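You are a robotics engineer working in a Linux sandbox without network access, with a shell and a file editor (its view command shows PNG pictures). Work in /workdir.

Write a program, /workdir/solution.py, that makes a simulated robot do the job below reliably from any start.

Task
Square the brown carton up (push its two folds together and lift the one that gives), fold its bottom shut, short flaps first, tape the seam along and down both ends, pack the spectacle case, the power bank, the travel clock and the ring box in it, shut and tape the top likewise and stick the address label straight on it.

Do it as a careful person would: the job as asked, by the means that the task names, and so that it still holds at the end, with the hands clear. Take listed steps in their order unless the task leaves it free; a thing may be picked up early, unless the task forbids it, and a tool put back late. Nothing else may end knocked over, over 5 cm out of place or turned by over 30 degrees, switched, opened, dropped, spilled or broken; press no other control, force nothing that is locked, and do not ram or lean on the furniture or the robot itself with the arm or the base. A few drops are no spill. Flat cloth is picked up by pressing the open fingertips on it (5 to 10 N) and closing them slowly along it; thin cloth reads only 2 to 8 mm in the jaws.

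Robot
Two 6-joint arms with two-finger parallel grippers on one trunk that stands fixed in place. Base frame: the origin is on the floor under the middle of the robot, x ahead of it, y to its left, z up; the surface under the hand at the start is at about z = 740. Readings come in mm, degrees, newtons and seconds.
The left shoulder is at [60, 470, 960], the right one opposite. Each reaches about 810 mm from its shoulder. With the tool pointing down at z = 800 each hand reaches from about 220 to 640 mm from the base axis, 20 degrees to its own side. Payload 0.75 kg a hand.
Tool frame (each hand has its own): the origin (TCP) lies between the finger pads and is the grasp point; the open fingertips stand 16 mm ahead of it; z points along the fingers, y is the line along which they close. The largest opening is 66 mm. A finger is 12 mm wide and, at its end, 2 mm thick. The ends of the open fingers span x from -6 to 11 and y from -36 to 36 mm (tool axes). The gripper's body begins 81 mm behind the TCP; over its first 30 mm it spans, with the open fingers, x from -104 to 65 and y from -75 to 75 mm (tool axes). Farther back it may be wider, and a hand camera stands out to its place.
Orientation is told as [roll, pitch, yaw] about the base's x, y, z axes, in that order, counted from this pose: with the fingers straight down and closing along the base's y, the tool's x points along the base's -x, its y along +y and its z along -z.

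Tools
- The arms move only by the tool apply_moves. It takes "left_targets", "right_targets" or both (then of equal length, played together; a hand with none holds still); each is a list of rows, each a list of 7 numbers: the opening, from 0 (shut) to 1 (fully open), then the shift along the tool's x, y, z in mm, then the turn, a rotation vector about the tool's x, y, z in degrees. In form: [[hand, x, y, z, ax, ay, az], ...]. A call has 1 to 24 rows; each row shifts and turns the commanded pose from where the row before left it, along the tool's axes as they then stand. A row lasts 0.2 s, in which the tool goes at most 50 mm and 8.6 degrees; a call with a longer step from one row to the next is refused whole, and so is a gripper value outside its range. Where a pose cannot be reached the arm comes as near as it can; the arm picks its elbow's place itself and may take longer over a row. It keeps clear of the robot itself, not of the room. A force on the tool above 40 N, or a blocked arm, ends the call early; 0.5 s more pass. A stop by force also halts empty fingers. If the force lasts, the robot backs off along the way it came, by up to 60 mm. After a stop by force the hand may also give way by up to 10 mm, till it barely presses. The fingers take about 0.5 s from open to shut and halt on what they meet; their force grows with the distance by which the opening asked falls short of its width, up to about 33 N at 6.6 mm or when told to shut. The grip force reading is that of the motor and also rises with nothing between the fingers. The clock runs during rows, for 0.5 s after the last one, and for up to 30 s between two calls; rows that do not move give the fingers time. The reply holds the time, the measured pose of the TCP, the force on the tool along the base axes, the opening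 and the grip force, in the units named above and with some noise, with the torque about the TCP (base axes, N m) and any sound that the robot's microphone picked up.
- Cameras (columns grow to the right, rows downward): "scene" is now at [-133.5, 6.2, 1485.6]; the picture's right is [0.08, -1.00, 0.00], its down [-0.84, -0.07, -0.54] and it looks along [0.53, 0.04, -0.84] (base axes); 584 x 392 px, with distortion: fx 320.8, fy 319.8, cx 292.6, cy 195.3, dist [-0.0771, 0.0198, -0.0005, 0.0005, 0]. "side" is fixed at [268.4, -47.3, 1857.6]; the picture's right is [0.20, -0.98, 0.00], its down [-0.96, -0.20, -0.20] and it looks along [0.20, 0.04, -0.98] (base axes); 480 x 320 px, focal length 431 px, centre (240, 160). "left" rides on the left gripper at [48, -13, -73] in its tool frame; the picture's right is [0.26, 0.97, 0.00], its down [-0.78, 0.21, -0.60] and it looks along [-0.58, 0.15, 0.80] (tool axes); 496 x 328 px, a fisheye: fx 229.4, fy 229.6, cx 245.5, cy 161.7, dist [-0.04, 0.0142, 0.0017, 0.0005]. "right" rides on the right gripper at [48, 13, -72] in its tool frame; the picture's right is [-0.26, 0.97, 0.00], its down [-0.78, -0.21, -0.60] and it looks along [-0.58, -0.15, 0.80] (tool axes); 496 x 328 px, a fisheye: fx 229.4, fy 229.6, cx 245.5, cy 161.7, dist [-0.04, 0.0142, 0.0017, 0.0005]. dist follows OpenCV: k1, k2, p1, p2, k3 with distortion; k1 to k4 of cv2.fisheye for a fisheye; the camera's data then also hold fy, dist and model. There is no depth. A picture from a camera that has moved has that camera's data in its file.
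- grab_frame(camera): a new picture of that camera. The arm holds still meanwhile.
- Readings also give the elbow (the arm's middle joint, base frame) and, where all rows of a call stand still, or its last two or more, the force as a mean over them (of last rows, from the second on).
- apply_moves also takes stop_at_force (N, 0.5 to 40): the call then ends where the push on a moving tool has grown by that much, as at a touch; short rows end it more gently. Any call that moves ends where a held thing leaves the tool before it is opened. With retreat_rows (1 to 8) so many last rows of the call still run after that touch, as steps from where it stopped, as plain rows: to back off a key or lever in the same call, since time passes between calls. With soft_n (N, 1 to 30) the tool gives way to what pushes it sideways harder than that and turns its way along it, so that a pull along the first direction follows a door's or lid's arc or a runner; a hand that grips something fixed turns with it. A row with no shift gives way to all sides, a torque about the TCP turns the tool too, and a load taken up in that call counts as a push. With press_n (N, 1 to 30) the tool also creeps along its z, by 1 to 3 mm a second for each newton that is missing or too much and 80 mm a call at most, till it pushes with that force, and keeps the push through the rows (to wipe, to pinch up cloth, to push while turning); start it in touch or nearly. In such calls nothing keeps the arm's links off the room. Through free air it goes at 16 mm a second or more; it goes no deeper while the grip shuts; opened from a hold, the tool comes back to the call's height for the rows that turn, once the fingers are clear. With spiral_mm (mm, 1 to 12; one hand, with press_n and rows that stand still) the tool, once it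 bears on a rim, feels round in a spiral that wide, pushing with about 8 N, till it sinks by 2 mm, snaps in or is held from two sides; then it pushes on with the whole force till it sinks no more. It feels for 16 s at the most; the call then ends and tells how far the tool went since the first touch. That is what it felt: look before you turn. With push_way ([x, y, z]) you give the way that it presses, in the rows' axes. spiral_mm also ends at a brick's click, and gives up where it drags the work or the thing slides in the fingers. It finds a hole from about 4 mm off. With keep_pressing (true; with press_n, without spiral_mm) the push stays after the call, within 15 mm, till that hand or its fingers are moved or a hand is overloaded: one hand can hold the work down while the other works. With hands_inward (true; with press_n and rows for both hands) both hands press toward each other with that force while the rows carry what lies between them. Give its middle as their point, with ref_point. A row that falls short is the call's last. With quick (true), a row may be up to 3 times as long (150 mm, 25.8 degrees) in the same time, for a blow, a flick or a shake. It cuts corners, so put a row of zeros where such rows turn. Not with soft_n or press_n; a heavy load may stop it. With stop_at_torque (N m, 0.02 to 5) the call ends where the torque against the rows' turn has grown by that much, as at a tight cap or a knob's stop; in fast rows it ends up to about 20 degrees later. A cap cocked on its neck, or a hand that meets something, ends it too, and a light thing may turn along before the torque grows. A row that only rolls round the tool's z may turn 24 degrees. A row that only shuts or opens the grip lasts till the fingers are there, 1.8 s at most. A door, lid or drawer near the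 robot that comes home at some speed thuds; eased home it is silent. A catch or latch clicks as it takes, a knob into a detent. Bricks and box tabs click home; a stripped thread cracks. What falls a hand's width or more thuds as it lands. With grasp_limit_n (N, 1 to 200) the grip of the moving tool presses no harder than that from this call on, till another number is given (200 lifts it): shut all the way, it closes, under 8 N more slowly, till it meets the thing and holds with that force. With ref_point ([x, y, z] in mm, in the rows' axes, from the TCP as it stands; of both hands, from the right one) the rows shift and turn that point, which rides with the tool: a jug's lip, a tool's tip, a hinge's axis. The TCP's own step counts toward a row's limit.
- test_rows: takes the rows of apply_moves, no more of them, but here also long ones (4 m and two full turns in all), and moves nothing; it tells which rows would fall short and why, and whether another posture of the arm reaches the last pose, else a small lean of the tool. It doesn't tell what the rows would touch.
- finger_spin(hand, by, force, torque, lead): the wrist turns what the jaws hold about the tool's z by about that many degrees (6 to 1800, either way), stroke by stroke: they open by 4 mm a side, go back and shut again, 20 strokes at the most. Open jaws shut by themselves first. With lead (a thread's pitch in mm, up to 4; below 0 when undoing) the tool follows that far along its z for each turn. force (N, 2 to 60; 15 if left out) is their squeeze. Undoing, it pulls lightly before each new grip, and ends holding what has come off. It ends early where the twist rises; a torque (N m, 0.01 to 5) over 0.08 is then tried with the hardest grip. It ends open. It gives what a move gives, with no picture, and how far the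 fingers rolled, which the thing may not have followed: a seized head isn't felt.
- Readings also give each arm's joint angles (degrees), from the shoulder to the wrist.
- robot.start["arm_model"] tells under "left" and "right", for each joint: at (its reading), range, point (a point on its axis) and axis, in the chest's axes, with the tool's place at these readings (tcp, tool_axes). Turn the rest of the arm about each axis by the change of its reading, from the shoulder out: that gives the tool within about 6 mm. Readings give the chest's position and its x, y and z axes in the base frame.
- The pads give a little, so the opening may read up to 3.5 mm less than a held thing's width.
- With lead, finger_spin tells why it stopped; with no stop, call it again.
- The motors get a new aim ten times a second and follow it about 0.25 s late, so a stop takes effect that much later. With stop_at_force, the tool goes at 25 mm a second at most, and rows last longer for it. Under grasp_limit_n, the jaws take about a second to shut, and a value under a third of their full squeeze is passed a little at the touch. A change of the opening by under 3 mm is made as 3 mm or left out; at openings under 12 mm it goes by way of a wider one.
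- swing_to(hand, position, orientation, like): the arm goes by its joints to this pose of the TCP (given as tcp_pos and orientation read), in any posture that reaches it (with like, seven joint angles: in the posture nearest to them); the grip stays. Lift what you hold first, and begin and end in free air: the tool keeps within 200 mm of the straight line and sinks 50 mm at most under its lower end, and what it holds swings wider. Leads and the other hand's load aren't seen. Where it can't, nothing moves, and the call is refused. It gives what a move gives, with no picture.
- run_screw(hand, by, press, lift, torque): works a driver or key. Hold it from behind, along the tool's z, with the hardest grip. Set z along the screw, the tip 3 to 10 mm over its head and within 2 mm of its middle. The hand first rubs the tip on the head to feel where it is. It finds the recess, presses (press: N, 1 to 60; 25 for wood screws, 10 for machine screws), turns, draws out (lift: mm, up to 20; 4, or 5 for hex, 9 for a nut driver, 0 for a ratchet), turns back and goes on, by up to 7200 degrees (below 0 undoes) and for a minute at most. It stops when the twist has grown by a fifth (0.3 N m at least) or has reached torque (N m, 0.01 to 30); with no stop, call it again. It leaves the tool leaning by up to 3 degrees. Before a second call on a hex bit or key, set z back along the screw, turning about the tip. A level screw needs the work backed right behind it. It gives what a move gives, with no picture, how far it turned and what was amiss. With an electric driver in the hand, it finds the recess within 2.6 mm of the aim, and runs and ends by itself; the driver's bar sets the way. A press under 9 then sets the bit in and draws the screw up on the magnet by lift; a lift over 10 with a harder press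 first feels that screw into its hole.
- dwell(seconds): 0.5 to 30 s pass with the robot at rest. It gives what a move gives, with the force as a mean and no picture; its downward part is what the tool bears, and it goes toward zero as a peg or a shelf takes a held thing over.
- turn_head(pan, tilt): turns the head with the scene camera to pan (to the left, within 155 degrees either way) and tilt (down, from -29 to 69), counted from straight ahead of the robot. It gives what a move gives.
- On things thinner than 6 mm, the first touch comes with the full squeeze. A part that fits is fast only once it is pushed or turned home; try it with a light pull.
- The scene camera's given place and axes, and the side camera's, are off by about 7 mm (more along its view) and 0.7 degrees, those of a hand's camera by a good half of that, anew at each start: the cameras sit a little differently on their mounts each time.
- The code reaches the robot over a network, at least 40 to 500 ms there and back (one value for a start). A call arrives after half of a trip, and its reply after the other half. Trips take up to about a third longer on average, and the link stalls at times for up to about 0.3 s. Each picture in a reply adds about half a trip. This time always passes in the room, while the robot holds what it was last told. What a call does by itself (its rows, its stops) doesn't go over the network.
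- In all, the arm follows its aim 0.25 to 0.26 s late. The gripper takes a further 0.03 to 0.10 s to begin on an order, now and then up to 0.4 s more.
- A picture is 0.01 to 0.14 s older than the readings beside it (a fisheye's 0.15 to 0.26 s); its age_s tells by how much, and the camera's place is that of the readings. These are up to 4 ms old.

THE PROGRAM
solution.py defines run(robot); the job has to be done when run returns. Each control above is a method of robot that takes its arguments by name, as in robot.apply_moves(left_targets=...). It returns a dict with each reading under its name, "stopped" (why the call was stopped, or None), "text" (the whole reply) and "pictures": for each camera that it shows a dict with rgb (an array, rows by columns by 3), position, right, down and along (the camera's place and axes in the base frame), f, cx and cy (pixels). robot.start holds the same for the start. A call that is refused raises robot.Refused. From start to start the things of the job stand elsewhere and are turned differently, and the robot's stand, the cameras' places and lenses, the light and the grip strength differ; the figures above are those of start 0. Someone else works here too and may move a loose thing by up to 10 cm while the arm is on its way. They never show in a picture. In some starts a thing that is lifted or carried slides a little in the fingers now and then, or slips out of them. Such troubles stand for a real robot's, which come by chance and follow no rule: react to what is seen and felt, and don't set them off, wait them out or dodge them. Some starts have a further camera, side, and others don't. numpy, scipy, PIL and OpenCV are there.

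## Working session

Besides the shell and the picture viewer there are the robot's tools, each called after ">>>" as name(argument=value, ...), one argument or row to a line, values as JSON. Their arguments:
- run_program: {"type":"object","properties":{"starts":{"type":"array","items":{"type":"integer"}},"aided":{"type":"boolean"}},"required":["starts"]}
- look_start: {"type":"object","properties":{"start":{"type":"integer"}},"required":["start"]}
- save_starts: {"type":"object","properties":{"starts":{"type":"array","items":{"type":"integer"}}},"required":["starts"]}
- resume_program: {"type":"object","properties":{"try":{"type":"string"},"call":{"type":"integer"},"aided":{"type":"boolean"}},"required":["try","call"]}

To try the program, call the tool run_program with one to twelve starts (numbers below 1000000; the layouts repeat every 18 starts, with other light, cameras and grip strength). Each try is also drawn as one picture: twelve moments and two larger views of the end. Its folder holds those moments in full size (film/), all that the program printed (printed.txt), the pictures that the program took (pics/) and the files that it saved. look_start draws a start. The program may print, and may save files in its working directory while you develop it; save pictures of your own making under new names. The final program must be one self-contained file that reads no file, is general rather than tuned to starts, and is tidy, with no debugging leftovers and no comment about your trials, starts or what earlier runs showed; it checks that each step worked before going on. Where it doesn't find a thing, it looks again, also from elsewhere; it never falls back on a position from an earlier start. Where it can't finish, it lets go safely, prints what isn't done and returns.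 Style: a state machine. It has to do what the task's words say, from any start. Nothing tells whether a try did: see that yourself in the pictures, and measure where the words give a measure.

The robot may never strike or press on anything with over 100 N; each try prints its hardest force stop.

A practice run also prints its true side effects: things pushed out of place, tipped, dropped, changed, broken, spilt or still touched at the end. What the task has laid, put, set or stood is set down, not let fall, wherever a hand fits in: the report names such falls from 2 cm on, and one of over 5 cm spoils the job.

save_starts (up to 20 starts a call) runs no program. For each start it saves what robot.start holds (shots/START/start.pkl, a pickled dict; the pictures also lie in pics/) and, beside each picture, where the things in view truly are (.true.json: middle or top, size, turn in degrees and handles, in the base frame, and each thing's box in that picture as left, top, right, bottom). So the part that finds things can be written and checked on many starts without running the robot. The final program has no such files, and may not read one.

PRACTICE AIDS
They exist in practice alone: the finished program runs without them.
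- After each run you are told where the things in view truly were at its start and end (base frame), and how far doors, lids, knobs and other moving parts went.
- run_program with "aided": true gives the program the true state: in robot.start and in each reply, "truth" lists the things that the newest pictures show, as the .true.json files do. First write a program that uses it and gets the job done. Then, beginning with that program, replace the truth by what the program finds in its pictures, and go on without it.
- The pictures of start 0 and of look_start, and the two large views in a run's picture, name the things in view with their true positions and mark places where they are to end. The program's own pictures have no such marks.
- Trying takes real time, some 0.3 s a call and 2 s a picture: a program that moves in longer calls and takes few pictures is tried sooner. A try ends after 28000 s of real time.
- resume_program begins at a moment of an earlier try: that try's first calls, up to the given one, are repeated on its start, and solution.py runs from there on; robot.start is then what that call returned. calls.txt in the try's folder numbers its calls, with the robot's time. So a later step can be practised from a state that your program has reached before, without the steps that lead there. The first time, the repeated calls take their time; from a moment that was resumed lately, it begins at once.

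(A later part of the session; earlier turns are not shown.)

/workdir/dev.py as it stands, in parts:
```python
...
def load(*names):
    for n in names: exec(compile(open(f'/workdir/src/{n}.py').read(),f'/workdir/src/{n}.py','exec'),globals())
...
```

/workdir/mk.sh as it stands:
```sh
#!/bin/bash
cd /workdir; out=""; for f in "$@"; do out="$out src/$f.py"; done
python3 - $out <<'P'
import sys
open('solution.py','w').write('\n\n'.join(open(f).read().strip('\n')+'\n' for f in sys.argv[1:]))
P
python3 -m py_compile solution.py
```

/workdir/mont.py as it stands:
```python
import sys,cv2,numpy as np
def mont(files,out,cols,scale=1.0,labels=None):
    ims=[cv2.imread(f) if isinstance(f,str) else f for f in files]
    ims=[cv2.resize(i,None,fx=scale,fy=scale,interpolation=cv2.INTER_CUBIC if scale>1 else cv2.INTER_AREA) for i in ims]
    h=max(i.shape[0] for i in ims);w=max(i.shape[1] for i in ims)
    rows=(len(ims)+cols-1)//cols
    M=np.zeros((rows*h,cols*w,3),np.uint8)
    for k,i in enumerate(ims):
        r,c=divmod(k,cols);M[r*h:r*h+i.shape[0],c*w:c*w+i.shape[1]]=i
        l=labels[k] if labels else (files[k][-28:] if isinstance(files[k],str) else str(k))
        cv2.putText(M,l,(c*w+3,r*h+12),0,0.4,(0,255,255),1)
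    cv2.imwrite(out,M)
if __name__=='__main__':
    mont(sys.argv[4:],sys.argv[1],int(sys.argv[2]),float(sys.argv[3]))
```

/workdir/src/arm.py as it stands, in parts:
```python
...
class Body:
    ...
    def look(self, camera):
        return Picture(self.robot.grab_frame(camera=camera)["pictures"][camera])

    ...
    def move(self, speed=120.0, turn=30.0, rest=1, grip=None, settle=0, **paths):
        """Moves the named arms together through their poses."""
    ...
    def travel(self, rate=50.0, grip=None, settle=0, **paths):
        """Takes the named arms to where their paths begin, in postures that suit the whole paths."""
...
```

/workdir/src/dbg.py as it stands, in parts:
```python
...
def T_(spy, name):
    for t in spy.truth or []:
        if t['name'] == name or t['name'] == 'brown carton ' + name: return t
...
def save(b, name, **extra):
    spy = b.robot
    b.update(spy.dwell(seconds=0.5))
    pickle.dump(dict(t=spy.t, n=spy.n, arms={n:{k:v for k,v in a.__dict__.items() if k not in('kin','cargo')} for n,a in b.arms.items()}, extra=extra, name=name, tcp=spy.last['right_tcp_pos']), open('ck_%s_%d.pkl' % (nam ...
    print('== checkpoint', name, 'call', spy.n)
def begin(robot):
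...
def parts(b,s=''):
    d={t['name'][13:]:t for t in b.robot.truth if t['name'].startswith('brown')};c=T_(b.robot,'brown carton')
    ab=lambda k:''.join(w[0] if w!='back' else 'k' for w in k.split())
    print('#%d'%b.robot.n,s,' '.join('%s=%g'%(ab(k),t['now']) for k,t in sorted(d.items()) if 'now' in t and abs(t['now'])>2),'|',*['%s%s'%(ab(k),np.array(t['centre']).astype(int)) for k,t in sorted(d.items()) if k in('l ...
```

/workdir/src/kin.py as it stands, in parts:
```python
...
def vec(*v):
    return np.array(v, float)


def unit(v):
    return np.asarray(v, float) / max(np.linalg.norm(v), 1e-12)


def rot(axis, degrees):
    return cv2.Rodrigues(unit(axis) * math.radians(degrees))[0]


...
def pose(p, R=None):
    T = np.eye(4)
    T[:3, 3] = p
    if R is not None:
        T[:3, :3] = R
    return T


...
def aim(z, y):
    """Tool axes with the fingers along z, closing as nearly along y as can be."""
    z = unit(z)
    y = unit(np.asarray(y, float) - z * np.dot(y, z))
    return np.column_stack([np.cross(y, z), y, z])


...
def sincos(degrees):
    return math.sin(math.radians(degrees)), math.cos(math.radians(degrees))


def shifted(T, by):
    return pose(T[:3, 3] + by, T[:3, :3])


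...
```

```bash
cd /workdir; cat src/arm.py src/dbg.py src/e13.py
```

```text
PLAY = vec(0.17, 0.95, 0.42, 0.24, 0.25, 0.25)
STIFFNESS = vec(150, 400, 400, 70, 70, 20)
OPENING = 66.0
TICK = 0.2
PARK = vec(5, -8, 92)
HAND_POINTS = np.array([(x, y * side, z) for side in (-1, 1) for x, y, z in (
    (0, 35, 16), (-28, 55, -50), (26, 55, -50), (-25, 75, -81), (25, 75, -81), (-25, 75, -105), (25, 75, -105),
    (65, 25, -73), (65, 25, -95), (-104, 25, -95), (-104, 25, -145), (-28, 28, -200), (28, 28, -200))], float)


class Failed(Exception):
    """A step did not work out."""


class Arm:
    """Tracks one arm's command and leads each joint by its friction band."""

    def __init__(self, name, reply):
        self.name = name
        self.kin = Kinematics(name)
        self.read(reply)
        self.grip = round(self.width / OPENING, 2)
        self.trim = np.zeros(6)
        self.cargo = np.zeros((0, 3))
        self.anchor()

    def read(self, reply):
        n = self.name
        self.T = pose(reply[n + "_tcp_pos"], from_rpy(reply[n + "_orientation"]))
        self.q = np.delete(reply[n + "_joint angles"], 2)
        self.width = reply[n + "_width"]
        self.force = vec(*reply.get(n + "_mean force", reply[n + "_contact_force"]))
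        self.torque = vec(*reply[n + "_ft_torque"])

    def anchor(self, T=None):
        self.goal = (self.T if T is None else T).copy()
        self.q_goal = self.kin.ik(self.goal, self.q)[0]
        self.lead = np.zeros(6)
        self.push, self.load = np.zeros(3), np.zeros(3)
        self.command = self.kin.fk(self.q_goal)

    def lag(self):
        return self.goal[:3, 3] - self.T[:3, 3]

    def row(self, goal, grip):
        if goal.ndim == 1:
            q, short, goal = goal, 0, self.kin.fk(goal)
        else:
            q, short = self.kin.ik(goal, self.q_goal)
        if (short > 1 or (q < LOW).any() or (q > HIGH).any()) and not self.__dict__.get('warned'): print('LIMIT', self.name, q, round(short))
        self.warned = short > 1 or (q < LOW).any() or (q > HIGH).any()
        self.lead = np.clip(self.lead + 6 * (q - self.q_goal), -PLAY, PLAY)
        change = self.push - self.load
        self.load = self.load + change * min(1.0, 5.0 / max(np.linalg.norm(change), 1e-9))
        bend = np.degrees(self.kin.jacobian(q)[:3].T @ self.load / 1000 / STIFFNESS)
        self.goal, self.q_goal, self.grip = goal, q, grip
        target = self.kin.fk(q + self.lead + self.trim + bend)
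        step = inv(self.command) @ target
        shift, turn = step[:3, 3], rotvec(step[:3, :3])
        scale = min(1.0, 49.5 / max(np.linalg.norm(shift), 1e-9), 8.5 / max(np.linalg.norm(turn), 1e-9))
        self.command = self.command @ pose(shift * scale, from_rotvec(turn * scale))
        return [float(v) for v in (grip, *(shift * scale), *(turn * scale))]

    def correct(self):
        error = self.q_goal - self.kin.ik(self.T, self.q)[0]
        lead = np.where(np.abs(error) > 0.08, PLAY * np.sign(error), self.lead)
        self.trim += np.clip(0.8 * error * (lead * self.lead > 0.5 * PLAY ** 2), -1.5, 1.5)
        self.lead = lead


class Body:
    """Both arms and the cameras."""

    def __init__(self, robot):
        self.robot = robot
        self.arms = {name: Arm(name, robot.start) for name in SIDE}
        self.left, self.right = self.arms["left"], self.arms["right"]
        self.obstacles = {"deck": (pose((0, 0, 800)), vec(180, 700, 33))}

    def update(self, reply):
        for arm in self.arms.values():
            arm.read(reply)
        return reply

    def look(self, camera):
        return Picture(self.robot.grab_frame(camera=camera)["pictures"][camera])

    def play(self, steps, **options):
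        """Runs lists of (pose, grip) for one arm or both; False where a stop ended them."""
        count = max(len(s) for s in steps.values())
        for first in range(0, count, 24):
            rows = {name + "_targets": [self.arms[name].row(*s[min(i, len(s) - 1)])
                                        for i in range(first, min(count, first + 24))]
                    for name, s in steps.items()}
            reply = self.update(self.robot.apply_moves(**rows, **options))
            if reply["stopped"]:
                print("stopped:", reply["stopped"])
                for arm in self.arms.values():
                    arm.anchor()
                if not options:
                    raise Failed("an arm was stopped")
                return False
        return True

    def move(self, speed=120.0, turn=30.0, rest=1, grip=None, settle=0, **paths):
        """Moves the named arms together through their poses."""
        options = {k: paths.pop(k) for k in list(paths) if k not in SIDE}
        paths = {n: [self.arms[n].goal] + (list(p) if isinstance(p, list) else [p]) for n, p in paths.items()}
        legs = max(len(p) for p in paths.values())
        paths = {n: p + p[-1:] * (legs - len(p)) for n, p in paths.items()}
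        times = [0.0]
        for i in range(1, legs):
            times.append(times[-1] + max(1e-3, *(max(
                np.linalg.norm(p[i][:3, 3] - p[i - 1][:3, 3]) / speed,
                np.linalg.norm(rotvec(p[i - 1][:3, :3].T @ p[i][:3, :3])) / turn) for p in paths.values())))
        count = int(math.ceil(times[-1] / TICK))
        where = np.interp(np.arange(1, count + 1) / count * times[-1], times, np.arange(legs))
        steps = {}
        for n, p in paths.items():
            g = self.arms[n].grip if grip is None else grip
            poses = [blend(p[min(int(w), legs - 2)], p[min(int(w), legs - 2) + 1], w - min(int(w), legs - 2))
                     for w in where]
            steps[n] = [(T, g) for T in poses + poses[-1:] * rest]
        done = self.play(steps, **options)
        if done and settle:
            self.settle(*paths, within=settle)
        return done

    def travel(self, rate=50.0, grip=None, settle=0, **paths):
        """Takes the named arms to where their paths begin, in postures that suit the whole paths."""
        routes = {}
        for n, path in paths.items():
            arm = self.arms[n]
            end, room = arm.kin.plan(path if isinstance(path, list) else [path], arm.q_goal)
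            if room < 4: print('ROOM', n, room, end)
            routes[n] = self.route(arm, end)
        for leg in range(3):
            for n, route in routes.items():
                if route[leg][4] * self.arms[n].q_goal[4] < 0:
                    self.swing(n, route[leg])
            self.joints({n: route[leg] for n, route in routes.items()}, rate, grip)
        if settle:
            self.settle(*paths, within=settle)

    def route(self, arm, end):
        """The shortest of some joint paths by two waypoints that keeps off the obstacles."""
        start, checked = arm.q_goal, {}
        tips = [(arm.kin.fk(q), self.clearance(arm, q)) for q in (start, end)]

        def waypoints(q):
            lifted = [arm.kin.lifted(q, up, back) for up in (50, 110, 200) for back in (0, 90)]
            return [q] + lifted + [np.r_[PARK, q[3:]]]

        def spare(a, b):
            key = a.tobytes() + b.tobytes()
            if key not in checked:
                stages = np.linspace(a, b, 2 + int(np.abs((a - b) * vec(3, 3, 2, 1, 1, 1)).max() / 8))
                checked[key] = min(self.clearance(arm, q) + 3 - min(
                    35, *(gap + 0.25 * distance(T, arm.kin.fk(q)) for T, gap in tips)) for q in stages)
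            return checked[key]

        ways = [(a, b, end) for a in waypoints(start) for b in waypoints(end)]
        ways = ways if start[4] * end[4] > 0 else [(w[0], w[1], end) for w in ways if (w[0][:3] == w[1][:3]).all()]
        ways.sort(key=lambda w: sum(np.abs((a - b) * vec(2, 2, 1.6, 1, 1, 1)).max() + 10 * (a != b).any()
                                    for a, b in zip((start,) + w, w)))
        for way in ways:
            if all(spare(a, b) >= 0 for a, b in ((start, way[0]), way[1:], way[:2])):
                return way
        way = max(ways, key=lambda w: min(spare(a, b) for a, b in zip((start,) + w, w)))
        print('TIGHT', arm.name, [round(spare(a, b)) for a, b in zip((start,) + way, way)])
        return way

    def clearance(self, arm, q):
        """The least distance from an arm with these joints to the things it has to keep off."""
        T, joints, _ = arm.kin.chain(q)
        forearm = np.linspace(joints[3], joints[2], 6) - 30 * Z
        points = np.vstack([apply(T, np.vstack([HAND_POINTS, arm.cargo])), forearm])
        gaps = [np.linalg.norm(np.maximum(np.abs((points - F[:3, 3]) @ F[:3, :3]) - half, 0), axis=1).min()
                for F, half in self.obstacles.values()]
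        return min(gaps + [points[:, 2].min() - 740])

    def joints(self, ends, rate=50.0, grip=None):
        sweep = max(np.abs((q - self.arms[n].q_goal) * vec(2, 2, 1.6, 1, 1, 1)).max() for n, q in ends.items())
        turn = max(np.abs(q - self.arms[n].q_goal).sum() for n, q in ends.items())
        if sweep < 1:
            return
        shares = np.linspace(0, 1, int(math.ceil(max(sweep * 1.3, turn * 0.9) / rate / TICK)) + 2)[1:]
        steps = {}
        for n, q in ends.items():
            arm = self.arms[n]
            stages = [arm.q_goal + s * (q - arm.q_goal) for s in shares]
            steps[n] = [(s, arm.grip if grip is None else grip) for s in stages + stages[-1:] * 2]
        self.play(steps)
        for n, q in ends.items():
            if np.abs(self.arms[n].q - q).max() > 6:
                print('POSTURE', n, self.arms[n].q, q)
                self.swing(n, q)

    def swing(self, name, q):
        arm = self.arms[name]
        T = arm.kin.fk(q)
        reply = self.update(self.robot.swing_to(hand=name, position=T[:3, 3].tolist(),
                                                orientation=to_rpy(T[:3, :3]).tolist(),
                                                like=np.insert(q, 2, 0).tolist()))
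        if reply["stopped"] or np.abs(arm.q - q).max() > 6:
            for each in self.arms.values():
                each.anchor()
            raise Failed("the %s arm did not reach its posture" % name)
        arm.anchor(T)

    def settle(self, *names, within=1.5):
        for _ in range(4):
            off = [self.arms[n] for n in names if np.linalg.norm(self.arms[n].lag()) > within]
            if not off:
                return
            for arm in off:
                arm.correct()
            self.play({arm.name: [(arm.goal, arm.grip)] * 2 for arm in off})

    def jaws(self, name, grip, rows=3, **options):
        self.play({name: [(self.arms[name].goal, grip)] * rows}, **options)
        return self.arms[name].width
import pickle, glob, os, json
np.set_printoptions(precision=1, suppress=True, linewidth=200)
class Spy:
    def __init__(s, robot):
        s.r = robot; s.start = robot.start; s.Refused = robot.Refused; s.n = 0; s.t = robot.start['t']
        s.truth = robot.start.get('truth'); s.log = []; s.pics = []
    def __getattr__(s, k):
        f = getattr(s.r, k)
        def g(**a):
            r = f(**a); s.n += 1; s.t = r.get('t', s.t); s.truth = r.get('truth', s.truth); s.last = r
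            for line in r['text'].split('\n'):
                if any(w in line.split(':')[0] for w in ('sound', 'hear', 'micro', 'note')): print('   !!', s.n, line)
            if k == 'grab_frame': s.pics.append((s.n, a['camera'], r['pictures'][a['camera']], s.truth))
            return r
        return g
def T_(spy, name):
    for t in spy.truth or []:
        if t['name'] == name or t['name'] == 'brown carton ' + name: return t
def tell(b, label='', pics=()):
    spy = b.robot
    for c in pics: b.look(c)
    s = ''
    for t in spy.truth or []:
        n = t['name'].replace('brown carton', '').strip()
        if 'now' in t: s += ' %s=%g' % (''.join(w[0] for w in n.split()) if not n.startswith('back') else 'k' + ''.join(w[0] for w in n.split()[1:]), t['now'])
    c = T_(spy, 'inside'); d = T_(spy, 'brown carton')
    print('#%d t%.0f %s' % (spy.n, spy.t, label), *['| %s %s lag%s F%s w%.0f' % (a.name[0], a.T[:3, 3].round(), a.lag().round(), a.force.round(), a.width) for a in b.arms.values()])
    if pics: print('     ', s, 'in', c and (c['top'], c['yaw']), 'fw', d and (d['centre'], d['yaw'], d['tilt']))
def save(b, name, **extra):
    spy = b.robot
    b.update(spy.dwell(seconds=0.5))
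    pickle.dump(dict(t=spy.t, n=spy.n, arms={n:{k:v for k,v in a.__dict__.items() if k not in('kin','cargo')} for n,a in b.arms.items()}, extra=extra, name=name, tcp=spy.last['right_tcp_pos']), open('ck_%s_%d.pkl' % (name, spy.n), 'wb'))
    print('== checkpoint', name, 'call', spy.n)
def begin(robot):
    spy = Spy(robot); b = Body(spy)
    if spy.t > 0:
        for f in sorted(glob.glob('/workdir/runs/*/ck_*.pkl'), reverse=True):
            try: c = pickle.load(open(f, 'rb'))
            except Exception: continue
            if abs(c['t'] - spy.t) < 0.11 and np.linalg.norm(np.subtract(c['tcp'], robot.start['right_tcp_pos'])) < 1.5:
                [a.__dict__.update(c['arms'][n]) for n,a in b.arms.items()]; spy.n = c['n']; b.update(robot.start)
                print('resumed', f); return b, c['name'], c['extra']
        print('NO CHECKPOINT at', spy.t)
    return b, None, {}
def tip(p, z, y, ahead=16):
    R = aim(z, y); return pose(np.asarray(p, float) - ahead * R[:, 2], R)
def dirn(az, el):
    az, el = math.radians(az), math.radians(el); return vec(math.cos(az) * math.cos(el), math.sin(az) * math.cos(el), -math.sin(el))

def campose(h,p,at,right):
    s=SIDE[h]
    C=np.column_stack([[.26*s,.97,0],[-.78,.21*s,-.6],[-.58,.15*s,.8]]);C=aim(C[:,2],C[:,1])
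    z=unit(np.array(at,float)-p);x=unit(np.array(right,float)-z*np.dot(right,z));R=np.column_stack([x,np.cross(z,x),z])@C.T
    return pose(np.array(p)-R@vec(48,-13*s,-72),R)
def at(p,z,y,local):
    R=aim(z,y); return pose(np.asarray(p,float)-R@vec(*local),R)
def walls(b):
    d={t['name'][13:]:t for t in b.robot.truth if t['name'].startswith('brown')};c=T_(b.robot,'brown carton')
    print('      ',' '.join('%s=%g'%(k,t['now']) for k,t in d.items() if 'wall' in k),c and (c['centre'],c['yaw'],c['tilt']))

def gunpose(p,a,h): a=unit(a);h=unit(h);return pose(p,np.column_stack([a,np.cross(h,a),h]))
def gun_at(p,m,lean):
    l=math.radians(lean);T=gunpose((0,0,0),-Z*math.cos(l)-m*math.sin(l),-np.cross(m,Z))
    T[:3,3]=p-T[:3,:3]@vec(242,-31,0);return T
def gun(b,s=''):
    g=T_(b.robot,'red tape gun');R=b.right
    print('#%d'%b.robot.n,s,g and (g['centre'],g['yaw'],g['tilt'],g['handles']),'lag',R.lag().round(),'F',R.force.round(),'w',R.width,[t for t in b.robot.truth if 'tape' in t['name'] and 'gun' not in t['name']] or '')

def parts(b,s=''):
    d={t['name'][13:]:t for t in b.robot.truth if t['name'].startswith('brown')};c=T_(b.robot,'brown carton')
    ab=lambda k:''.join(w[0] if w!='back' else 'k' for w in k.split())
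    print('#%d'%b.robot.n,s,' '.join('%s=%g'%(ab(k),t['now']) for k,t in sorted(d.items()) if 'now' in t and abs(t['now'])>2),'|',*['%s%s'%(ab(k),np.array(t['centre']).astype(int)) for k,t in sorted(d.items()) if k in('left wall','right wall')],c and (c['centre'],c['yaw'],c['tilt']),*['| %s lag%s F%s'%(a.name[0],a.lag().round(),a.force.round()) for a in b.arms.values()])
def pinch(K,s,z,w=0,back=0,end=-1,f=1):
    R=aim(z,f*Y);return K@pose(vec(end*95,s*118,w)-(16+back)*R[:,2],R)
def carry(b,frames,zs,w=0,end=-1,f=1):
    L,R=b.left,b.right;arms=((L,1,zs[0]),(R,-1,zs[1]))
    P={a.name:[pinch(frames[0],s,z,w,75,end,f)]+[pinch(K,s,z,w,0,end,f) for K in frames]+[pinch(frames[-1],s,dirn(0,min(0,-math.degrees(math.asin(z[2])))) if end<0 else z,0,55,end,f)] for a,s,z in arms}
    b.obstacles['carton']=(frames[0],vec(136,120,85));b.travel(grip=1,settle=2,**P)
    b.look('left');b.look('right')
    b.move(**{n:p[1] for n,p in P.items()},speed=60,settle=2)
    b.move(**{n:p[1] for n,p in P.items()},grip=0,rest=5);parts(b,'pinched %s %s'%(L.width,R.width));b.look('scene')
    assert min(L.width,R.width)>.5
    b.move(**{n:p[2:-1] for n,p in P.items()},speed=60,turn=20,rest=2);b.look('scene');parts(b,'there')
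    b.move(**{n:p[-2] for n,p in P.items()},grip=.6,rest=4);parts(b,'open')
    b.move(**{n:p[-1] for n,p in P.items()},speed=60);b.look('scene');parts(b,'off')
def where(b):
    l,r=T_(b.robot,'left wall'),T_(b.robot,'right wall');v=np.subtract(l['centre'],r['centre'])
    return np.add(l['centre'],r['centre'])/2,math.degrees(math.atan2(-v[0],v[1]))
def run(robot):
    b,ck,ex=begin(robot);L,R=b.left,b.right
    b.look('scene')
    K=lambda c,yaw,a:pose(c,rot(Z,yaw)@rot(Y,a))
    z=dirn(0,20)
    carry(b,[K((446,-62,828),-2,0),K((446,-62,870),0,0),K((425,-45,905),0,22),K((400,-25,912),0,45),K((375,-10,905),0,68),K((355,0,888),0,90),K((355,0,874),0,90)],(z,z),35)
    save(b,'stood')
    c,yaw=where(b);c[2]=876
    carry(b,[K(c,yaw,90),K(c+15*Z,yaw,90),K((380,-50,891),25,90),K((400,-100,891),50,90),K((400,-100,874),50,90)],(dirn(0,15),dirn(0,-15)))
    save(b,'yawed')
```

```bash
cd /workdir; ls runs | tail -5; ls runs/037*/ runs/037*/pics | head -60; cat last.sh rot.py; ls start0 start0/pics; cat runs/037*/printed.txt | tail -20
```

```text
033_start10
034_start10
035_start10
036_start10
037_start10
runs/037_start10/:
calls.txt
ck_stood_73.pkl
ck_yawed_90.pkl
film
film.png
pics
printed.txt
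solution.py

runs/037_start10/pics:
072_scene.json
072_scene.png
081_left.json
081_left.png
082_right.json
082_right.png
086_scene.json
086_scene.png
090_scene.json
090_scene.png
093_scene.json
093_scene.png
098_left.json
098_left.png
099_right.json
099_right.png
106_scene.json
106_scene.png
108_scene.json
108_scene.png
111_scene.json
111_scene.png
#!/bin/bash
# crop latest film to the 12 moments
d=$(ls -d runs/* | tail -1); python3 -c "
import cv2
im=cv2.imread('$d/film.png')[:600];cv2.imwrite('v/m.png',(255*(im/255.)**.75).astype('uint8'))"
import sys,cv2,numpy as np
from mont import mont
out,cols,scale=sys.argv[1],int(sys.argv[2]),float(sys.argv[3]);fs=sys.argv[4:]
ims=[]
for f in fs:
    im=cv2.imread(f)
    if 'left' in f or 'right' in f: im=im[::-1,::-1].copy()
    ims.append((255*(im/255.)**.7).astype(np.uint8))
mont(ims,out,cols,scale,[f[-14:] for f in fs])
start0:
pics

start0/pics:
000_left.json
000_left.png
000_right.json
000_right.png
000_scene.json
000_scene.png
000_side.json
000_side.png
resumed /workdir/runs/029_start10/ck_square_54.pkl
#65 pinched 2.5 2.6 kw=92.5 lw=87.5 rbf=-3 rw=87.5 | lw[448  68 830] rw[ 436 -175  830] ([442.0, -50.0, 743.0], -93.0, 0) | l lag[ 1.  5. -2.] F[-3.  5.  3.] | r lag[ 0. -5. -1.] F[-2. -3.  4.]
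#69 there kw=92.6 lbf=-4.1 lw=87.4 rbf=2.3 rw=87.4 | lw[356 127 900] rw[ 357 -116  887] ([270.0, 9.0, 895.0], -90.0, 91) | l lag[-2. -0. -9.] F[ 6. -5.  1.] | r lag[-2.  4. -7.] F[6. 5. 5.]
#70 open kw=93.3 lw=86.7 rw=86.7 | lw[346 121 876] rw[ 354 -122  876] ([263.0, 2.0, 876.0], -88.0, 90) | l lag[ -1.  -0. -10.] F[-5.  4. -4.] | r lag[-2.  4. -7.] F[5. 5. 3.]
#72 off kw=93.3 lw=86.7 rw=86.7 | lw[346 121 876] rw[ 354 -122  876] ([263.0, 2.0, 876.0], -88.0, 90) | l lag[ 1.  1. -4.] F[ 11. -13.   6.] | r lag[-0.  1.  4.] F[13. 14.  6.]
== checkpoint stood call 73
ROOM left -14.45059564832411 [ 44.1  32.6  43.7  11.7 113.8  49.8]
#83 pinched 2.4 2.6 kw=92.6 lw=87.4 rw=87.4 | lw[346 125 877] rw[ 355 -119  877] ([264.0, 4.0, 877.0], -88.0, 90) | l lag[-0. -1.  0.] F[ 8. -6.  0.] | r lag[-3.  0. -0.] F[ 1. -1. -1.]
#86 there kw=91.5 lw=88.5 rw=88.5 | lw[309 -16 876] rw[ 492 -177  876] ([341.0, -160.0, 876.0], -41.0, 90) | l lag[ 1.  0. -4.] F[  9. -13.   7.] | r lag[-2.  2. -1.] F[ 7.  3. 11.]
#87 open kw=91.5 lw=88.5 rw=88.5 | lw[309 -16 876] rw[ 492 -177  876] ([341.0, -160.0, 876.0], -41.0, 90) | l lag[-0. -0. -4.] F[ 3. -4. -0.] | r lag[-2.  1. -1.] F[-2. -1. -2.]
LIMIT left [ 62.1  52.4  11.9   3.1 114.6 113.4] 6
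#89 off kw=91.5 lw=88.5 rw=88.5 | lw[309 -16 876] rw[ 492 -177  876] ([341.0, -160.0, 876.0], -41.0, 90) | l lag[  5. -10.   8.] F[ 5. -9. -1.] | r lag[-0.  1.  7.] F[-2.  1. -8.]
== checkpoint yawed call 90
```

View /workdir/start0/pics/000_scene.png

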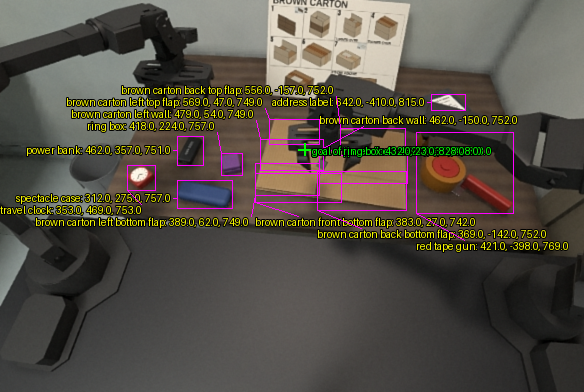

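```bash
cd /workdir; python3 rot.py v/m.png 2 1.3 runs/037_start10/pics/111_scene.png runs/037_start10/pics/098_left.png runs/037_start10/pics/099_right.png runs/037_start10/pics/093_scene.png; cat shots/10/pics/000_scene.true.json | python3 -c "
import json,sys
d=json.load(sys.stdin)
for t in (d if isinstance(d,list) else d.get('things',d)): print(t)" | cut -c1-330; ls runs/037_start10/film
```

```text
{'name': 'brown carton', 'centre': [445.0, 45.0, 742.0], 'size': [240.0, 101.0, 4.0], 'yaw': -90.0, 'tilt': 0, 'foot_top_z': [740.0, 743.0]}
{'name': 'spectacle case', 'centre': [487.0, 369.0, 757.0], 'size': [145.0, 54.0, 34.0], 'yaw': -67.0, 'tilt': 0, 'foot_top_z': [740.0, 774.0], 'box': [205, 230, 247, 250]}
{'name': 'brown carton inside', 'top': [400.0, 45.0, 828.0], 'size': [228.0, 158.0], 'yaw': -90.0}
{'name': 'power bank', 'centre': [599.0, 281.0, 751.0], 'size': [92.0, 44.0, 22.0], 'yaw': -61.0, 'tilt': 0, 'foot_top_z': [740.0, 762.0], 'box': [246, 215, 272, 230]}
{'name': 'travel clock', 'centre': [296.0, 381.0, 753.0], 'size': [55.0, 55.0, 26.0], 'yaw': -83.0, 'tilt': 0, 'foot_top_z': [740.0, 766.0], 'box': [188, 277, 211, 298]}
{'name': 'ring box', 'centre': [384.0, 406.0, 757.0], 'size': [50.0, 50.0, 34.0], 'yaw': -53.0, 'tilt': 0, 'foot_top_z': [740.0, 774.0], 'box': [195, 252, 214, 273]}
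{'name': 'address label', 'centre': [605.0, -410.0, 815.0], 'size': [76.0, 114.0, 0.0], 'yaw': -90.0, 'tilt': 0, 'foot_top_z': [814.0, 816.0], 'box': [445, 222, 473, 241]}
{'name': 'brown carton front bottom flap', 'centre': [351.0, 45.0, 742.0], 'handles': [[316.0, 84.0, 742.0]], 'moves': 'turns', 'axis': [0.0, 1.0, 0.0], 'pivot': [394.0, 45.0, 742.0], 'now': 0.0, 'shut_open': [90.0, 0.0], 'box': [272, 283, 352, 314]}
{'name': 'brown carton back bottom flap', 'centre': [351.0, -125.0, 752.0], 'handles': [[316.0, -164.0, 752.0]], 'moves': 'turns', 'axis': [0.0, -1.0, 0.0], 'pivot': [394.0, -125.0, 752.0], 'now': 0.0, 'shut_open': [90.0, 0.0], 'box': [330, 281, 414, 323]}
{'name': 'brown carton left bottom flap', 'centre': [355.0, 80.0, 749.0], 'handles': [[320.0, 53.0, 750.0]], 'moves': 'turns', 'axis': [0.0, -1.0, 0.03], 'pivot': [398.0, 80.0, 749.0], 'now': 0.0, 'shut_open': [90.0, 0.0], 'box': [272, 273, 330, 306]}
{'name': 'brown carton left wall', 'centre': [445.0, 80.0, 749.0], 'moves': 'turns', 'axis': [-1.0, 0.0, 0.0], 'pivot': [445.0, -5.0, 750.0], 'now': 2.0, 'shut_open': [90.0, 0.0], 'box': [278, 250, 334, 281]}
{'name': 'brown carton back wall', 'centre': [445.0, -125.0, 752.0], 'moves': 'turns', 'axis': [-1.0, 0.0, 0.0], 'pivot': [445.0, -245.0, 750.0], 'now': 178.0, 'shut_open': [90.0, 0.0], 'box': [331, 256, 413, 296]}
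{'name': 'brown carton front top flap', 'centre': [539.0, 45.0, 742.0], 'handles': [[574.0, 45.0, 742.0]], 'moves': 'turns', 'axis': [0.0, -1.0, 0.0], 'pivot': [496.0, 45.0, 742.0], 'now': 0.0, 'shut_open': [90.0, 0.0]}
{'name': 'brown carton left top flap', 'centre': [535.0, 80.0, 749.0], 'handles': [[570.0, 80.0, 749.0]], 'moves': 'turns', 'axis': [0.0, 1.0, -0.03], 'pivot': [492.0, 80.0, 749.0], 'now': 0.0, 'shut_open': [90.0, 0.0], 'box': [285, 232, 335, 254]}
{'name': 'brown carton back top flap', 'centre': [539.0, -125.0, 752.0], 'handles': [[574.0, -125.0, 752.0]], 'moves': 'turns', 'axis': [0.0, 1.0, 0.0], 'pivot': [496.0, -125.0, 752.0], 'now': 0.0, 'shut_open': [90.0, 0.0], 'box': [335, 238, 407, 267]}
{'name': 'red tape gun', 'centre': [411.0, -396.0, 769.0], 'size': [307.0, 125.0, 58.0], 'yaw': 45.0, 'tilt': 0, 'foot_top_z': [740.0, 798.0], 'handles': [[357.0, -474.0, 769.0]], 'box': [426, 252, 524, 338]}
00_87s.png
01_89s.png
02_94s.png
03_108s.png
04_110s.png
05_117s.png
06_118s.png
07_123s.png
08_131s.png
09_142s.png
10_146s.png
11_148s.png
```

View /workdir/v/m.png

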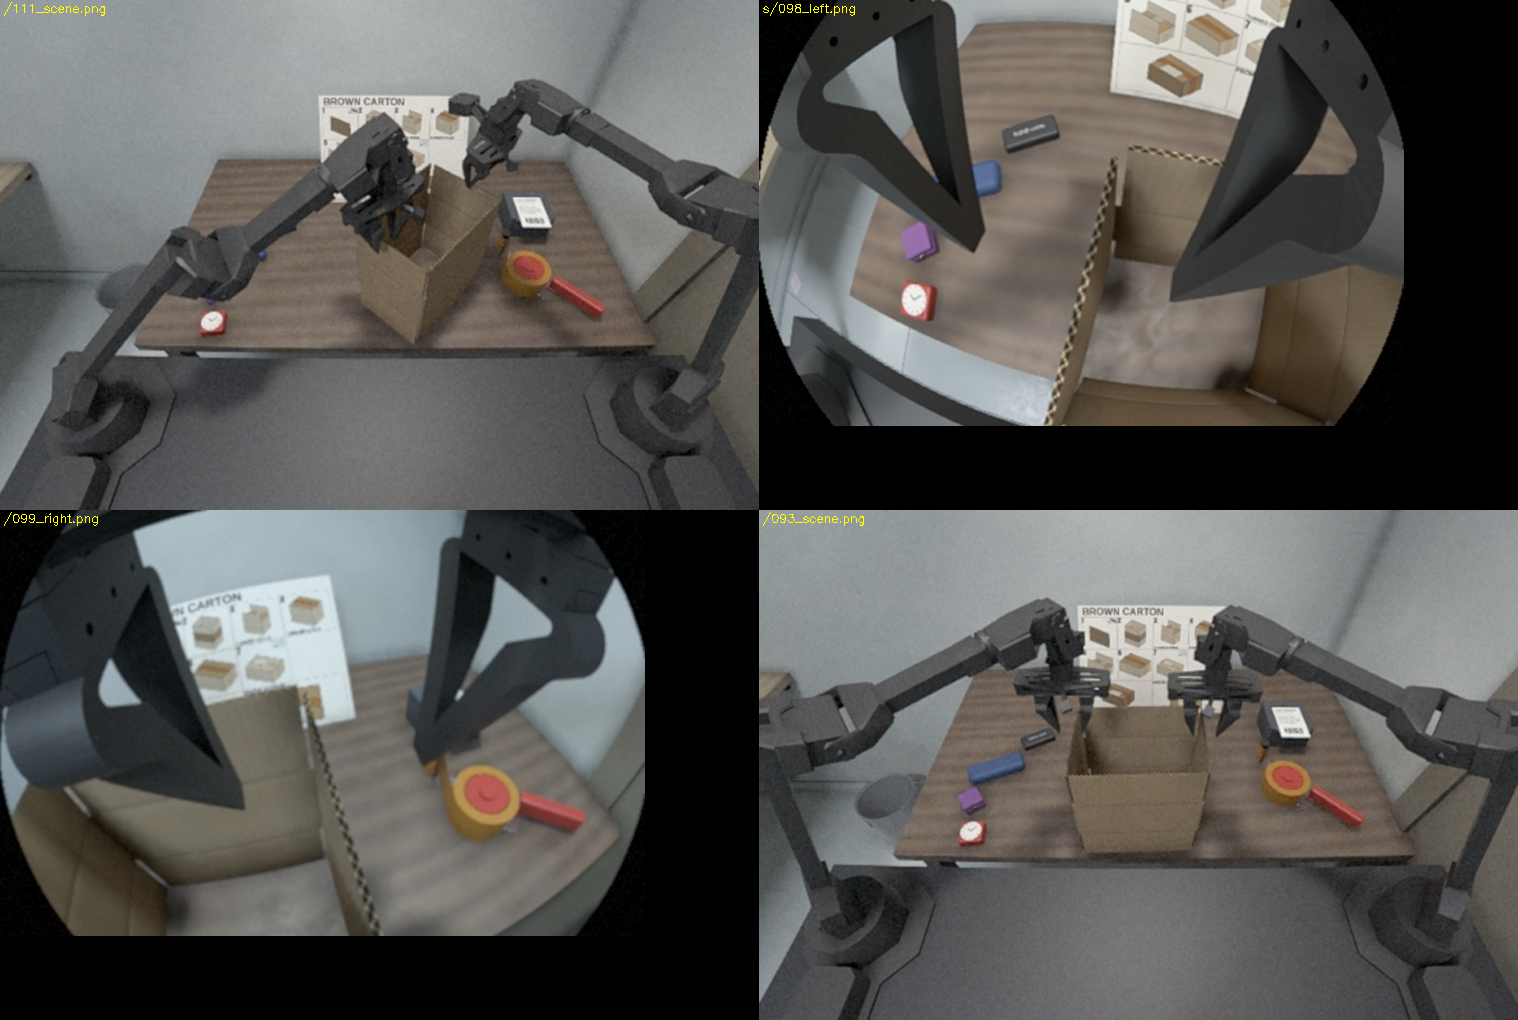

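```bash
cd /workdir; cat > src/e14.py <<'E'
def where(b):
    l,r=T_(b.robot,'left wall'),T_(b.robot,'right wall');v=np.subtract(l['centre'],r['centre'])
    return np.add(l['centre'],r['centre'])/2,math.degrees(math.atan2(v[1],v[0]))
def shortfold(B,s,a,r=45):
    sn,cs=sincos(a)
    z=unit(vec(-s*math.tan(math.radians(12)),-math.tan(math.radians(28)),-1))
    p=vec(s*(118-r*sn+4*cs),-45,-3+r*cs+4*sn)
    Rm=aim(z,X)
    if Rm[1,0]<0: Rm=aim(z,-X)
    return B@pose(p-16*z,Rm)
def run(robot):
    b,ck,ex=begin(robot);L,R=b.left,b.right
    b.look('scene');c,az=where(b);B=pose((c[0],c[1],926.5),rot(Z,az))
    b.obstacles['carton']=(shifted(B,-50*Z),vec(122,86,136))
    arc=lambda a0,a1:{a.name:[shortfold(B,s,x) for x in np.linspace(a0,a1,8)] for a,s in((L,1),(R,-1))}
    out={a.name:[shifted(shortfold(B,s,-10),B[:3,0]*s*30+60*Z),shifted(shortfold(B,s,-10),B[:3,0]*s*30)] for a,s in((L,1),(R,-1))}
    b.travel(grip=0,settle=2,**{n:out[n]+arc(0,140)[n] for n in out})
    b.move(**out,settle=2);b.look('scene');parts(b,'ready')
    a0=-10
    for a1,a2 in((90,10),(120,30),(140,50)):
        b.move(**arc(a0,a1),speed=60,rest=2);b.look('scene');parts(b,'at %d'%a1)
        b.move(**arc(a1,a2),speed=60,rest=2);b.look('scene');parts(b,'back %d'%a2);a0=a2
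    b.move(**{a.name:shifted(a.goal,90*Z) for a in(L,R)});b.look('scene');parts(b,'up')
    save(b,'short',B=B)
E
./mk.sh kin cam arm dbg e14; head -3 runs/037_start10/calls.txt; tail -3 runs/037_start10/calls.txt
```

```text
1 1.2 s turn_head
2 2.9 s apply_moves
3 6.4 s apply_moves
88 146.3 s apply_moves
89 146.5 s grab_frame
90 147.7 s dwell
```

>>> resume_program(
  try="037_start10",
  call=90,
  aided=true,
)

```text
start 10: the program ran to its end; ended at 182 s after 26 calls; force stops 0; side effects: none; picture: runs/038_start10/film.png
truly, at the start (base frame, mm): brown carton middle [445.0, 45.0, 742.0], turned -90.0 degrees; spectacle case middle [487.0, 369.0, 757.0], turned -67.0 degrees; brown carton inside top [400.0, 45.0, 828.0], turned -90.0 degrees; power bank middle [599.0, 281.0, 751.0], turned -61.0 degrees; travel clock middle [296.0, 381.0, 753.0], turned -83.0 degrees; ring box middle [384.0, 406.0, 757.0], turned -53.0 degrees; address label middle [605.0, -410.0, 815.0], turned -90.0 degrees; brown carton front bottom flap middle [351.0, 45.0, 742.0], turned to 0.0 degrees (shut 90.0, open 0.0); brown carton back bottom flap middle [351.0, -125.0, 752.0], turned to 0.0 degrees (shut 90.0, open 0.0); brown carton left bottom flap middle [355.0, 80.0, 749.0], turned to 0.0 degrees (shut 90.0, open 0.0); brown carton left wall middle [445.0, 80.0, 749.0], turned to 2.0 degrees (shut 90.0, open 0.0); brown carton back wall middle [445.0, -125.0, 752.0], turned to 178.0 degrees (shut 90.0, open 0.0); brown carton front top flap middle [539.0, 45.0, 742.0], turned to 0.0 degrees (shut 90.0, open 0.0); brown carton left top flap middle [535.0, 80.0, 749.0], turned to 0.0 degrees (shut 90.0, open 0.0); brown carton back top flap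 middle [539.0, -125.0, 752.0], turned to 0.0 degrees (shut 90.0, open 0.0); red tape gun middle [411.0, -396.0, 769.0], turned 45.0 degrees
truly, at the end (base frame, mm): brown carton middle [336.0, -155.0, 876.0], turned -42.0 degrees; spectacle case middle [487.0, 369.0, 757.0], turned -67.0 degrees; brown carton inside top [394.0, -90.0, 921.0], turned -42.0 degrees; power bank middle [599.0, 281.0, 751.0], turned -61.0 degrees; travel clock middle [296.0, 381.0, 753.0], turned -83.0 degrees; ring box middle [384.0, 406.0, 757.0], turned -53.0 degrees; address label middle [605.0, -410.0, 815.0], turned -90.0 degrees; brown carton right bottom flap middle [458.0, -145.0, 939.0], turned to 68.8 degrees (shut 90.0, open 0.0); brown carton left bottom flap middle [335.0, -40.0, 935.0], turned to 74.7 degrees (shut 90.0, open 0.0); brown carton back bottom flap middle [457.0, -28.0, 970.0], turned to -1.4 degrees (shut 90.0, open 0.0); brown carton left wall middle [305.0, -11.0, 876.0], turned to 87.9 degrees (shut 90.0, open 0.0); brown carton right wall middle [487.0, -172.0, 876.0], turned to 87.9 degrees (shut 90.0, open 0.0); brown carton front bottom flap middle [336.0, -156.0, 970.0], turned to -1.4 degrees (shut 90.0, open 0.0); brown carton back wall middle [456.0, -29.0, 876.0], turned to 92.1 degrees (shut 90.0, open 0.0); brown carton left top flap middle [305.0, -11.0, 787.0], turned to 0.0 degrees (shut 90.0, open 0.0); brown carton right top flap middle [487.0, -173.0, 787.0], turned to -0.0 degrees (shut 90.0, open 0.0)
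truly, parts that move: brown carton front bottom flap turns from 90 (shut) to 0 (open) degrees: 0 at the start, -1.5 to 1 on the way, -1.4 at the end; brown carton back bottom flap turns from 90 (shut) to 0 (open) degrees: 0 at the start, -1.4 to 0 on the way, -1.4 at the end; brown carton left bottom flap turns from 90 (shut) to 0 (open) degrees: 0 at the start, -4.1 to 141 on the way, 74.7 at the end; brown carton left wall turns from 90 (shut) to 0 (open) degrees: 2 at the start, 2 to 88.5 on the way, 87.9 at the end; brown carton back wall turns from 90 (shut) to 0 (open) degrees: 178 at the start, 91.5 to 178 on the way, 92.1 at the end; brown carton front top flap turns from 90 (shut) to 0 (open) degrees: 0 at the start, 0 to 0.1 on the way, 0.1 at the end; brown carton left top flap turns from 90 (shut) to 0 (open) degrees: 0 at the start, 0 to 0 on the way, 0 at the end; brown carton back top flap turns from 90 (shut) to 0 (open) degrees: 0 at the start, 0 to 2.7 on the way, 2.7 at the end
resumed /workdir/runs/037_start10/ck_yawed_90.pkl
#101 ready kw=91.5 lw=88.5 rw=88.5 | lw[309 -16 876] rw[ 492 -177  876] ([341.0, -160.0, 876.0], -41.0, 90) | l lag[-0. -0.  1.] F[-3.  9. -0.] | r lag[-0. -0.  0.] F[-16.  -8.  -4.]
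#103 at 90 kw=92.3 lbf=95.6 lw=87.7 rbf=81.3 rw=87.7 | lw[313 -19 876] rw[ 495 -181  876] ([343.0, -163.0, 876.0], -42.0, 90) | l lag[-0.  1. -2.] F[-11.  21.   3.] | r lag[-8.  4. -8.] F[ 7. -2.  9.]
#105 back 10 kw=92.4 lbf=48.9 lw=87.6 rbf=40.8 rw=87.6 | lw[311 -17 876] rw[ 492 -180  876] ([341.0, -161.0, 876.0], -42.0, 90) | l lag[-0.  1.  4.] F[  8. -21.   3.] | r lag[-1. -1.  0.] F[-15.  -7.  -3.]
#107 at 120 kw=92.3 lbf=118.5 lw=87.7 rbf=109.9 rw=87.7 | lw[307 -14 876] rw[ 489 -176  876] ([338.0, -158.0, 876.0], -42.0, 90) | l lag[-1.  1. -7.] F[  8. -20.   6.] | r lag[ -4.  -0. -10.] F[ 4.  1. 10.]
#109 back 30 kw=91.6 lbf=62.1 lw=88.4 rbf=57.5 rw=88.4 | lw[306 -13 876] rw[ 487 -175  876] ([337.0, -157.0, 876.0], -42.0, 90) | l lag[-1.  1.  6.] F[  9. -23.   4.] | r lag[ 0. -0.  2.] F[-12.  -6.  -4.]
#111 at 140 ktf=2.7 kw=92.3 lbf=141 lw=87.7 rbf=130.1 rw=87.7 | lw[307 -11 876] rw[ 488 -174  876] ([337.0, -155.0, 876.0], -42.0, 90) | l lag[-3. -1. -1.] F[  9. -21.   4.] | r lag[ 1. -5. -7.] F[1. 3. 8.]
#113 back 50 kw=92.1 lbf=74.7 lw=87.9 rbf=68.8 rw=87.9 | lw[305 -11 876] rw[ 487 -172  876] ([336.0, -155.0, 876.0], -42.0, 90) | l lag[-1. -1.  6.] F[ 10. -24.   3.] | r lag[-1. -1.  4.] F[-1. -0. -8.]
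LIMIT left [ 68.2  56.5  11.9 -32.1 111.1 102.2] 3
#115 up kw=92.1 lbf=74.7 lw=87.9 rbf=68.8 rw=87.9 | lw[305 -11 876] rw[ 487 -172  876] ([336.0, -155.0, 876.0], -42.0, 90) | l lag[  7. -18.  10.] F[  5. -12.   1.] | r lag[-4.  1. 10.] F[-3. -0. -7.]
== checkpoint short call 116
```

```bash
cd /workdir
cat > src/e15.py <<'E'
def where(b):
    l,r=T_(b.robot,'left wall'),T_(b.robot,'right wall');v=np.subtract(l['centre'],r['centre'])
    return np.add(l['centre'],r['centre'])/2,math.degrees(math.atan2(v[1],v[0]))
def longfold(B,s,a,x=20,r=60):
    sn,cs=sincos(a)
    z=unit(vec(-.3 if s<0 else 0,-s*math.tan(math.radians(40)),-1))
    p=vec(x,s*(83-r*sn+4*cs),r*cs+4*sn)
    Rm=aim(z,-Y) if s<0 else aim(z,X)
    return B@pose(p-16*z,Rm)
def run(robot):
    b,ck,ex=begin(robot);L,R=b.left,b.right
    b.look('scene');c,az=where(b);B=pose((c[0],c[1],926.5),rot(Z,az))
    b.obstacles['carton']=(shifted(B,-50*Z),vec(122,86,136))
    arms=((L,-1),(R,1))
    arc=lambda a0,a1:{a.name:[longfold(B,s,x) for x in np.linspace(a0,a1,8)] for a,s in arms}
    out={a.name:[shifted(longfold(B,s,-10),B[:3,1]*s*20+50*Z),shifted(longfold(B,s,-10),B[:3,1]*s*20)] for a,s in arms}
    b.travel(grip=1,**{n:out[n]+arc(0,90)[n] for n in out});b.look('left');b.look('right')
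    b.move(**out,grip=0,settle=2);b.look('scene');parts(b,'ready')
    a0=-10
    for a1 in(15,30,45,60,75,90):
        b.move(**arc(a0,a1),speed=40,rest=2);b.look('scene');parts(b,'at %d'%a1);a0=a1
    b.move(**{a.name:shifted(a.goal,-8*Z) for a in(L,R)});b.look('scene');parts(b,'pressed')
    b.move(**arc(90,25),speed=40,rest=2);b.look('scene');parts(b,'back')
    b.move(**{a.name:shifted(a.goal,50*Z+B[:3,1]*s*40) for a,s in arms},grip=1);b.look('scene');parts(b,'up');b.look('left');b.look('right')
    save(b,'long',B=B)
E
./mk.sh kin cam arm dbg e15
```

```text
(no output)
```

>>> resume_program(
  try="038_start10",
  call=116,
  aided=true,
)

```text
start 10: the program crashed; ended at 209 s after 22 calls; force stops 0; side effects: none; picture: runs/039_start10/film.png
truly, at the start (base frame, mm): brown carton middle [445.0, 45.0, 742.0], turned -90.0 degrees; spectacle case middle [487.0, 369.0, 757.0], turned -67.0 degrees; brown carton inside top [400.0, 45.0, 828.0], turned -90.0 degrees; power bank middle [599.0, 281.0, 751.0], turned -61.0 degrees; travel clock middle [296.0, 381.0, 753.0], turned -83.0 degrees; ring box middle [384.0, 406.0, 757.0], turned -53.0 degrees; address label middle [605.0, -410.0, 815.0], turned -90.0 degrees; brown carton front bottom flap middle [351.0, 45.0, 742.0], turned to 0.0 degrees (shut 90.0, open 0.0); brown carton back bottom flap middle [351.0, -125.0, 752.0], turned to 0.0 degrees (shut 90.0, open 0.0); brown carton left bottom flap middle [355.0, 80.0, 749.0], turned to 0.0 degrees (shut 90.0, open 0.0); brown carton left wall middle [445.0, 80.0, 749.0], turned to 2.0 degrees (shut 90.0, open 0.0); brown carton back wall middle [445.0, -125.0, 752.0], turned to 178.0 degrees (shut 90.0, open 0.0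); brown carton front top flap middle [539.0, 45.0, 742.0], turned to 0.0 degrees (shut 90.0, open 0.0); brown carton left top flap middle [535.0, 80.0, 749.0], turned to 0.0 degrees (shut 90.0, open 0.0); brown carton back top flap middle [539.0, -125.0, 752.0], turned to 0.0 degrees (shut 90.0, open 0.0); red tape gun middle [411.0, -396.0, 769.0], turned 45.0 degrees
truly, at the end (base frame, mm): brown carton middle [372.0, -99.0, 876.0], turned -47.0 degrees; spectacle case middle [487.0, 369.0, 757.0], turned -67.0 degrees; brown carton inside top [436.0, -40.0, 921.0], turned -47.0 degrees; power bank middle [599.0, 281.0, 751.0], turned -61.0 degrees; travel clock middle [296.0, 381.0, 753.0], turned -83.0 degrees; ring box middle [384.0, 406.0, 757.0], turned -53.0 degrees; address label middle [605.0, -410.0, 815.0], turned -90.0 degrees; brown carton front bottom flap middle [373.0, -98.0, 970.0], turned to 1.3 degrees (shut 90.0, open 0.0); brown carton back bottom flap middle [503.0, 15.0, 970.0], turned to 0.3 degrees (shut 90.0, open 0.0); brown carton left bottom flap middle [382.0, 16.0, 935.0], turned to 74.4 degrees (shut 90.0, open 0.0); brown carton right bottom flap middle [494.0, -101.0, 939.0], turned to 68.7 degrees (shut 90.0, open 0.0); brown carton back wall middle [503.0, 15.0, 876.0], turned to 92.0 degrees (shut 90.0, open 0.0); brown carton left wall middle [355.0, 48.0, 876.0], turned to 88.0 degrees (shut 90.0, open 0.0); brown carton front top flap middle [372.0, -99.0, 783.0], turned to 0.2 degrees (shut 90.0, open 0.0); brown carton right wall middle [520.0, -131.0, 876.0], turned to 88.0 degrees (shut 90.0, open 0.0); brown carton left top flap middle [355.0, 48.0, 787.0], turned to 0.0 degrees (shut 90.0, open 0.0)
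truly, parts that move: brown carton front bottom flap turns from 90 (shut) to 0 (open) degrees: 0 at the start, -1.5 to 3.9 on the way, 1.3 at the end; brown carton back bottom flap turns from 90 (shut) to 0 (open) degrees: 0 at the start, -1.4 to 4.9 on the way, 0.3 at the end; brown carton left bottom flap turns from 90 (shut) to 0 (open) degrees: 0 at the start, 0 to 141 on the way, 74.4 at the end; brown carton left wall turns from 90 (shut) to 0 (open) degrees: 2 at the start, 2 to 89.4 on the way, 88 at the end; brown carton back wall turns from 90 (shut) to 0 (open) degrees: 178 at the start, 90.6 to 178 on the way, 92 at the end; brown carton front top flap turns from 90 (shut) to 0 (open) degrees: 0 at the start, 0 to 0.2 on the way, 0.2 at the end; brown carton left top flap turns from 90 (shut) to 0 (open) degrees: 0 at the start, 0 to 0 on the way, 0 at the end; brown carton back top flap turns from 90 (shut) to 0 (open) degrees: 0 at the start, 0 to 2.7 on the way, 1.7 at the end
resumed /workdir/runs/038_start10/ck_short_116.pkl
ROOM left -0.04354839494840235 [35.9 55.5 11.9 40.7 97.9 -0.3]
#129 ready kw=92.1 lbf=74.7 lw=87.9 rbf=68.8 rw=87.9 | lw[305 -11 876] rw[ 487 -172  876] ([336.0, -155.0, 876.0], -42.0, 90) | l lag[ -9.   7. -29.] F[ -8.   6. -10.] | r lag[ 0. -1.  0.] F[-1.  0.  5.]
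#131 at 15 kw=92.4 lbf=74.7 lw=87.6 rbf=68.8 rw=87.6 | lw[322  23 877] rw[ 479 -163  877] ([332.0, -124.0, 877.0], -50.0, 90) | l lag[-37. -25. -28.] F[-6.  5. -9.] | r lag[ 0. -1.  1.] F[-8. -8. -2.]
#133 at 30 kw=92 lbf=74.6 lw=88 rbf=68.8 rw=88 | lw[332  29 876] rw[ 493 -154  876] ([345.0, -118.0, 876.0], -49.0, 90) | l lag[-47. -37. -34.] F[-6.  5. -8.] | r lag[ 0. -0.  0.] F[-9. -8. -1.]
#135 at 45 kbf=4.9 kw=90.6 fbf=3.9 lbf=74.6 lw=89.4 rbf=68.9 rw=89.4 | lw[339  23 876] rw[ 514 -147  876] ([365.0, -124.0, 876.0], -44.0, 90) | l lag[-57. -47. -43.] F[-5.  6. -8.] | r lag[1. 0. 1.] F[-10. -10.  -1.]
#137 at 60 kw=91.1 lbf=74.5 lw=88.9 rbf=68.8 rw=88.9 | lw[348  37 876] rw[ 518 -138  876] ([370.0, -110.0, 876.0], -46.0, 90) | l lag[-63. -55. -56.] F[-6.  5. -7.] | r lag[ 0.  0. -0.] F[-7. -9. -0.]
stopped: stopped in row 4 (left hand): the arm was blocked; the commanded pose is now the measured one
Traceback (most recent call last):
  File "solution.py", line 542, in run
    b.move(**arc(a0,a1),speed=40,rest=2);b.look('scene');parts(b,'at %d'%a1);a0=a1
    ~~~~~~^^^^^^^^^^^^^^^^^^^^^^^^^^^^^^
  File "solution.py", line 347, in move
    done = self.play(steps, **options)
  File "solution.py", line 324, in play
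    raise Failed("an arm was stopped")
<run_path>.Failed: an arm was stopped
```

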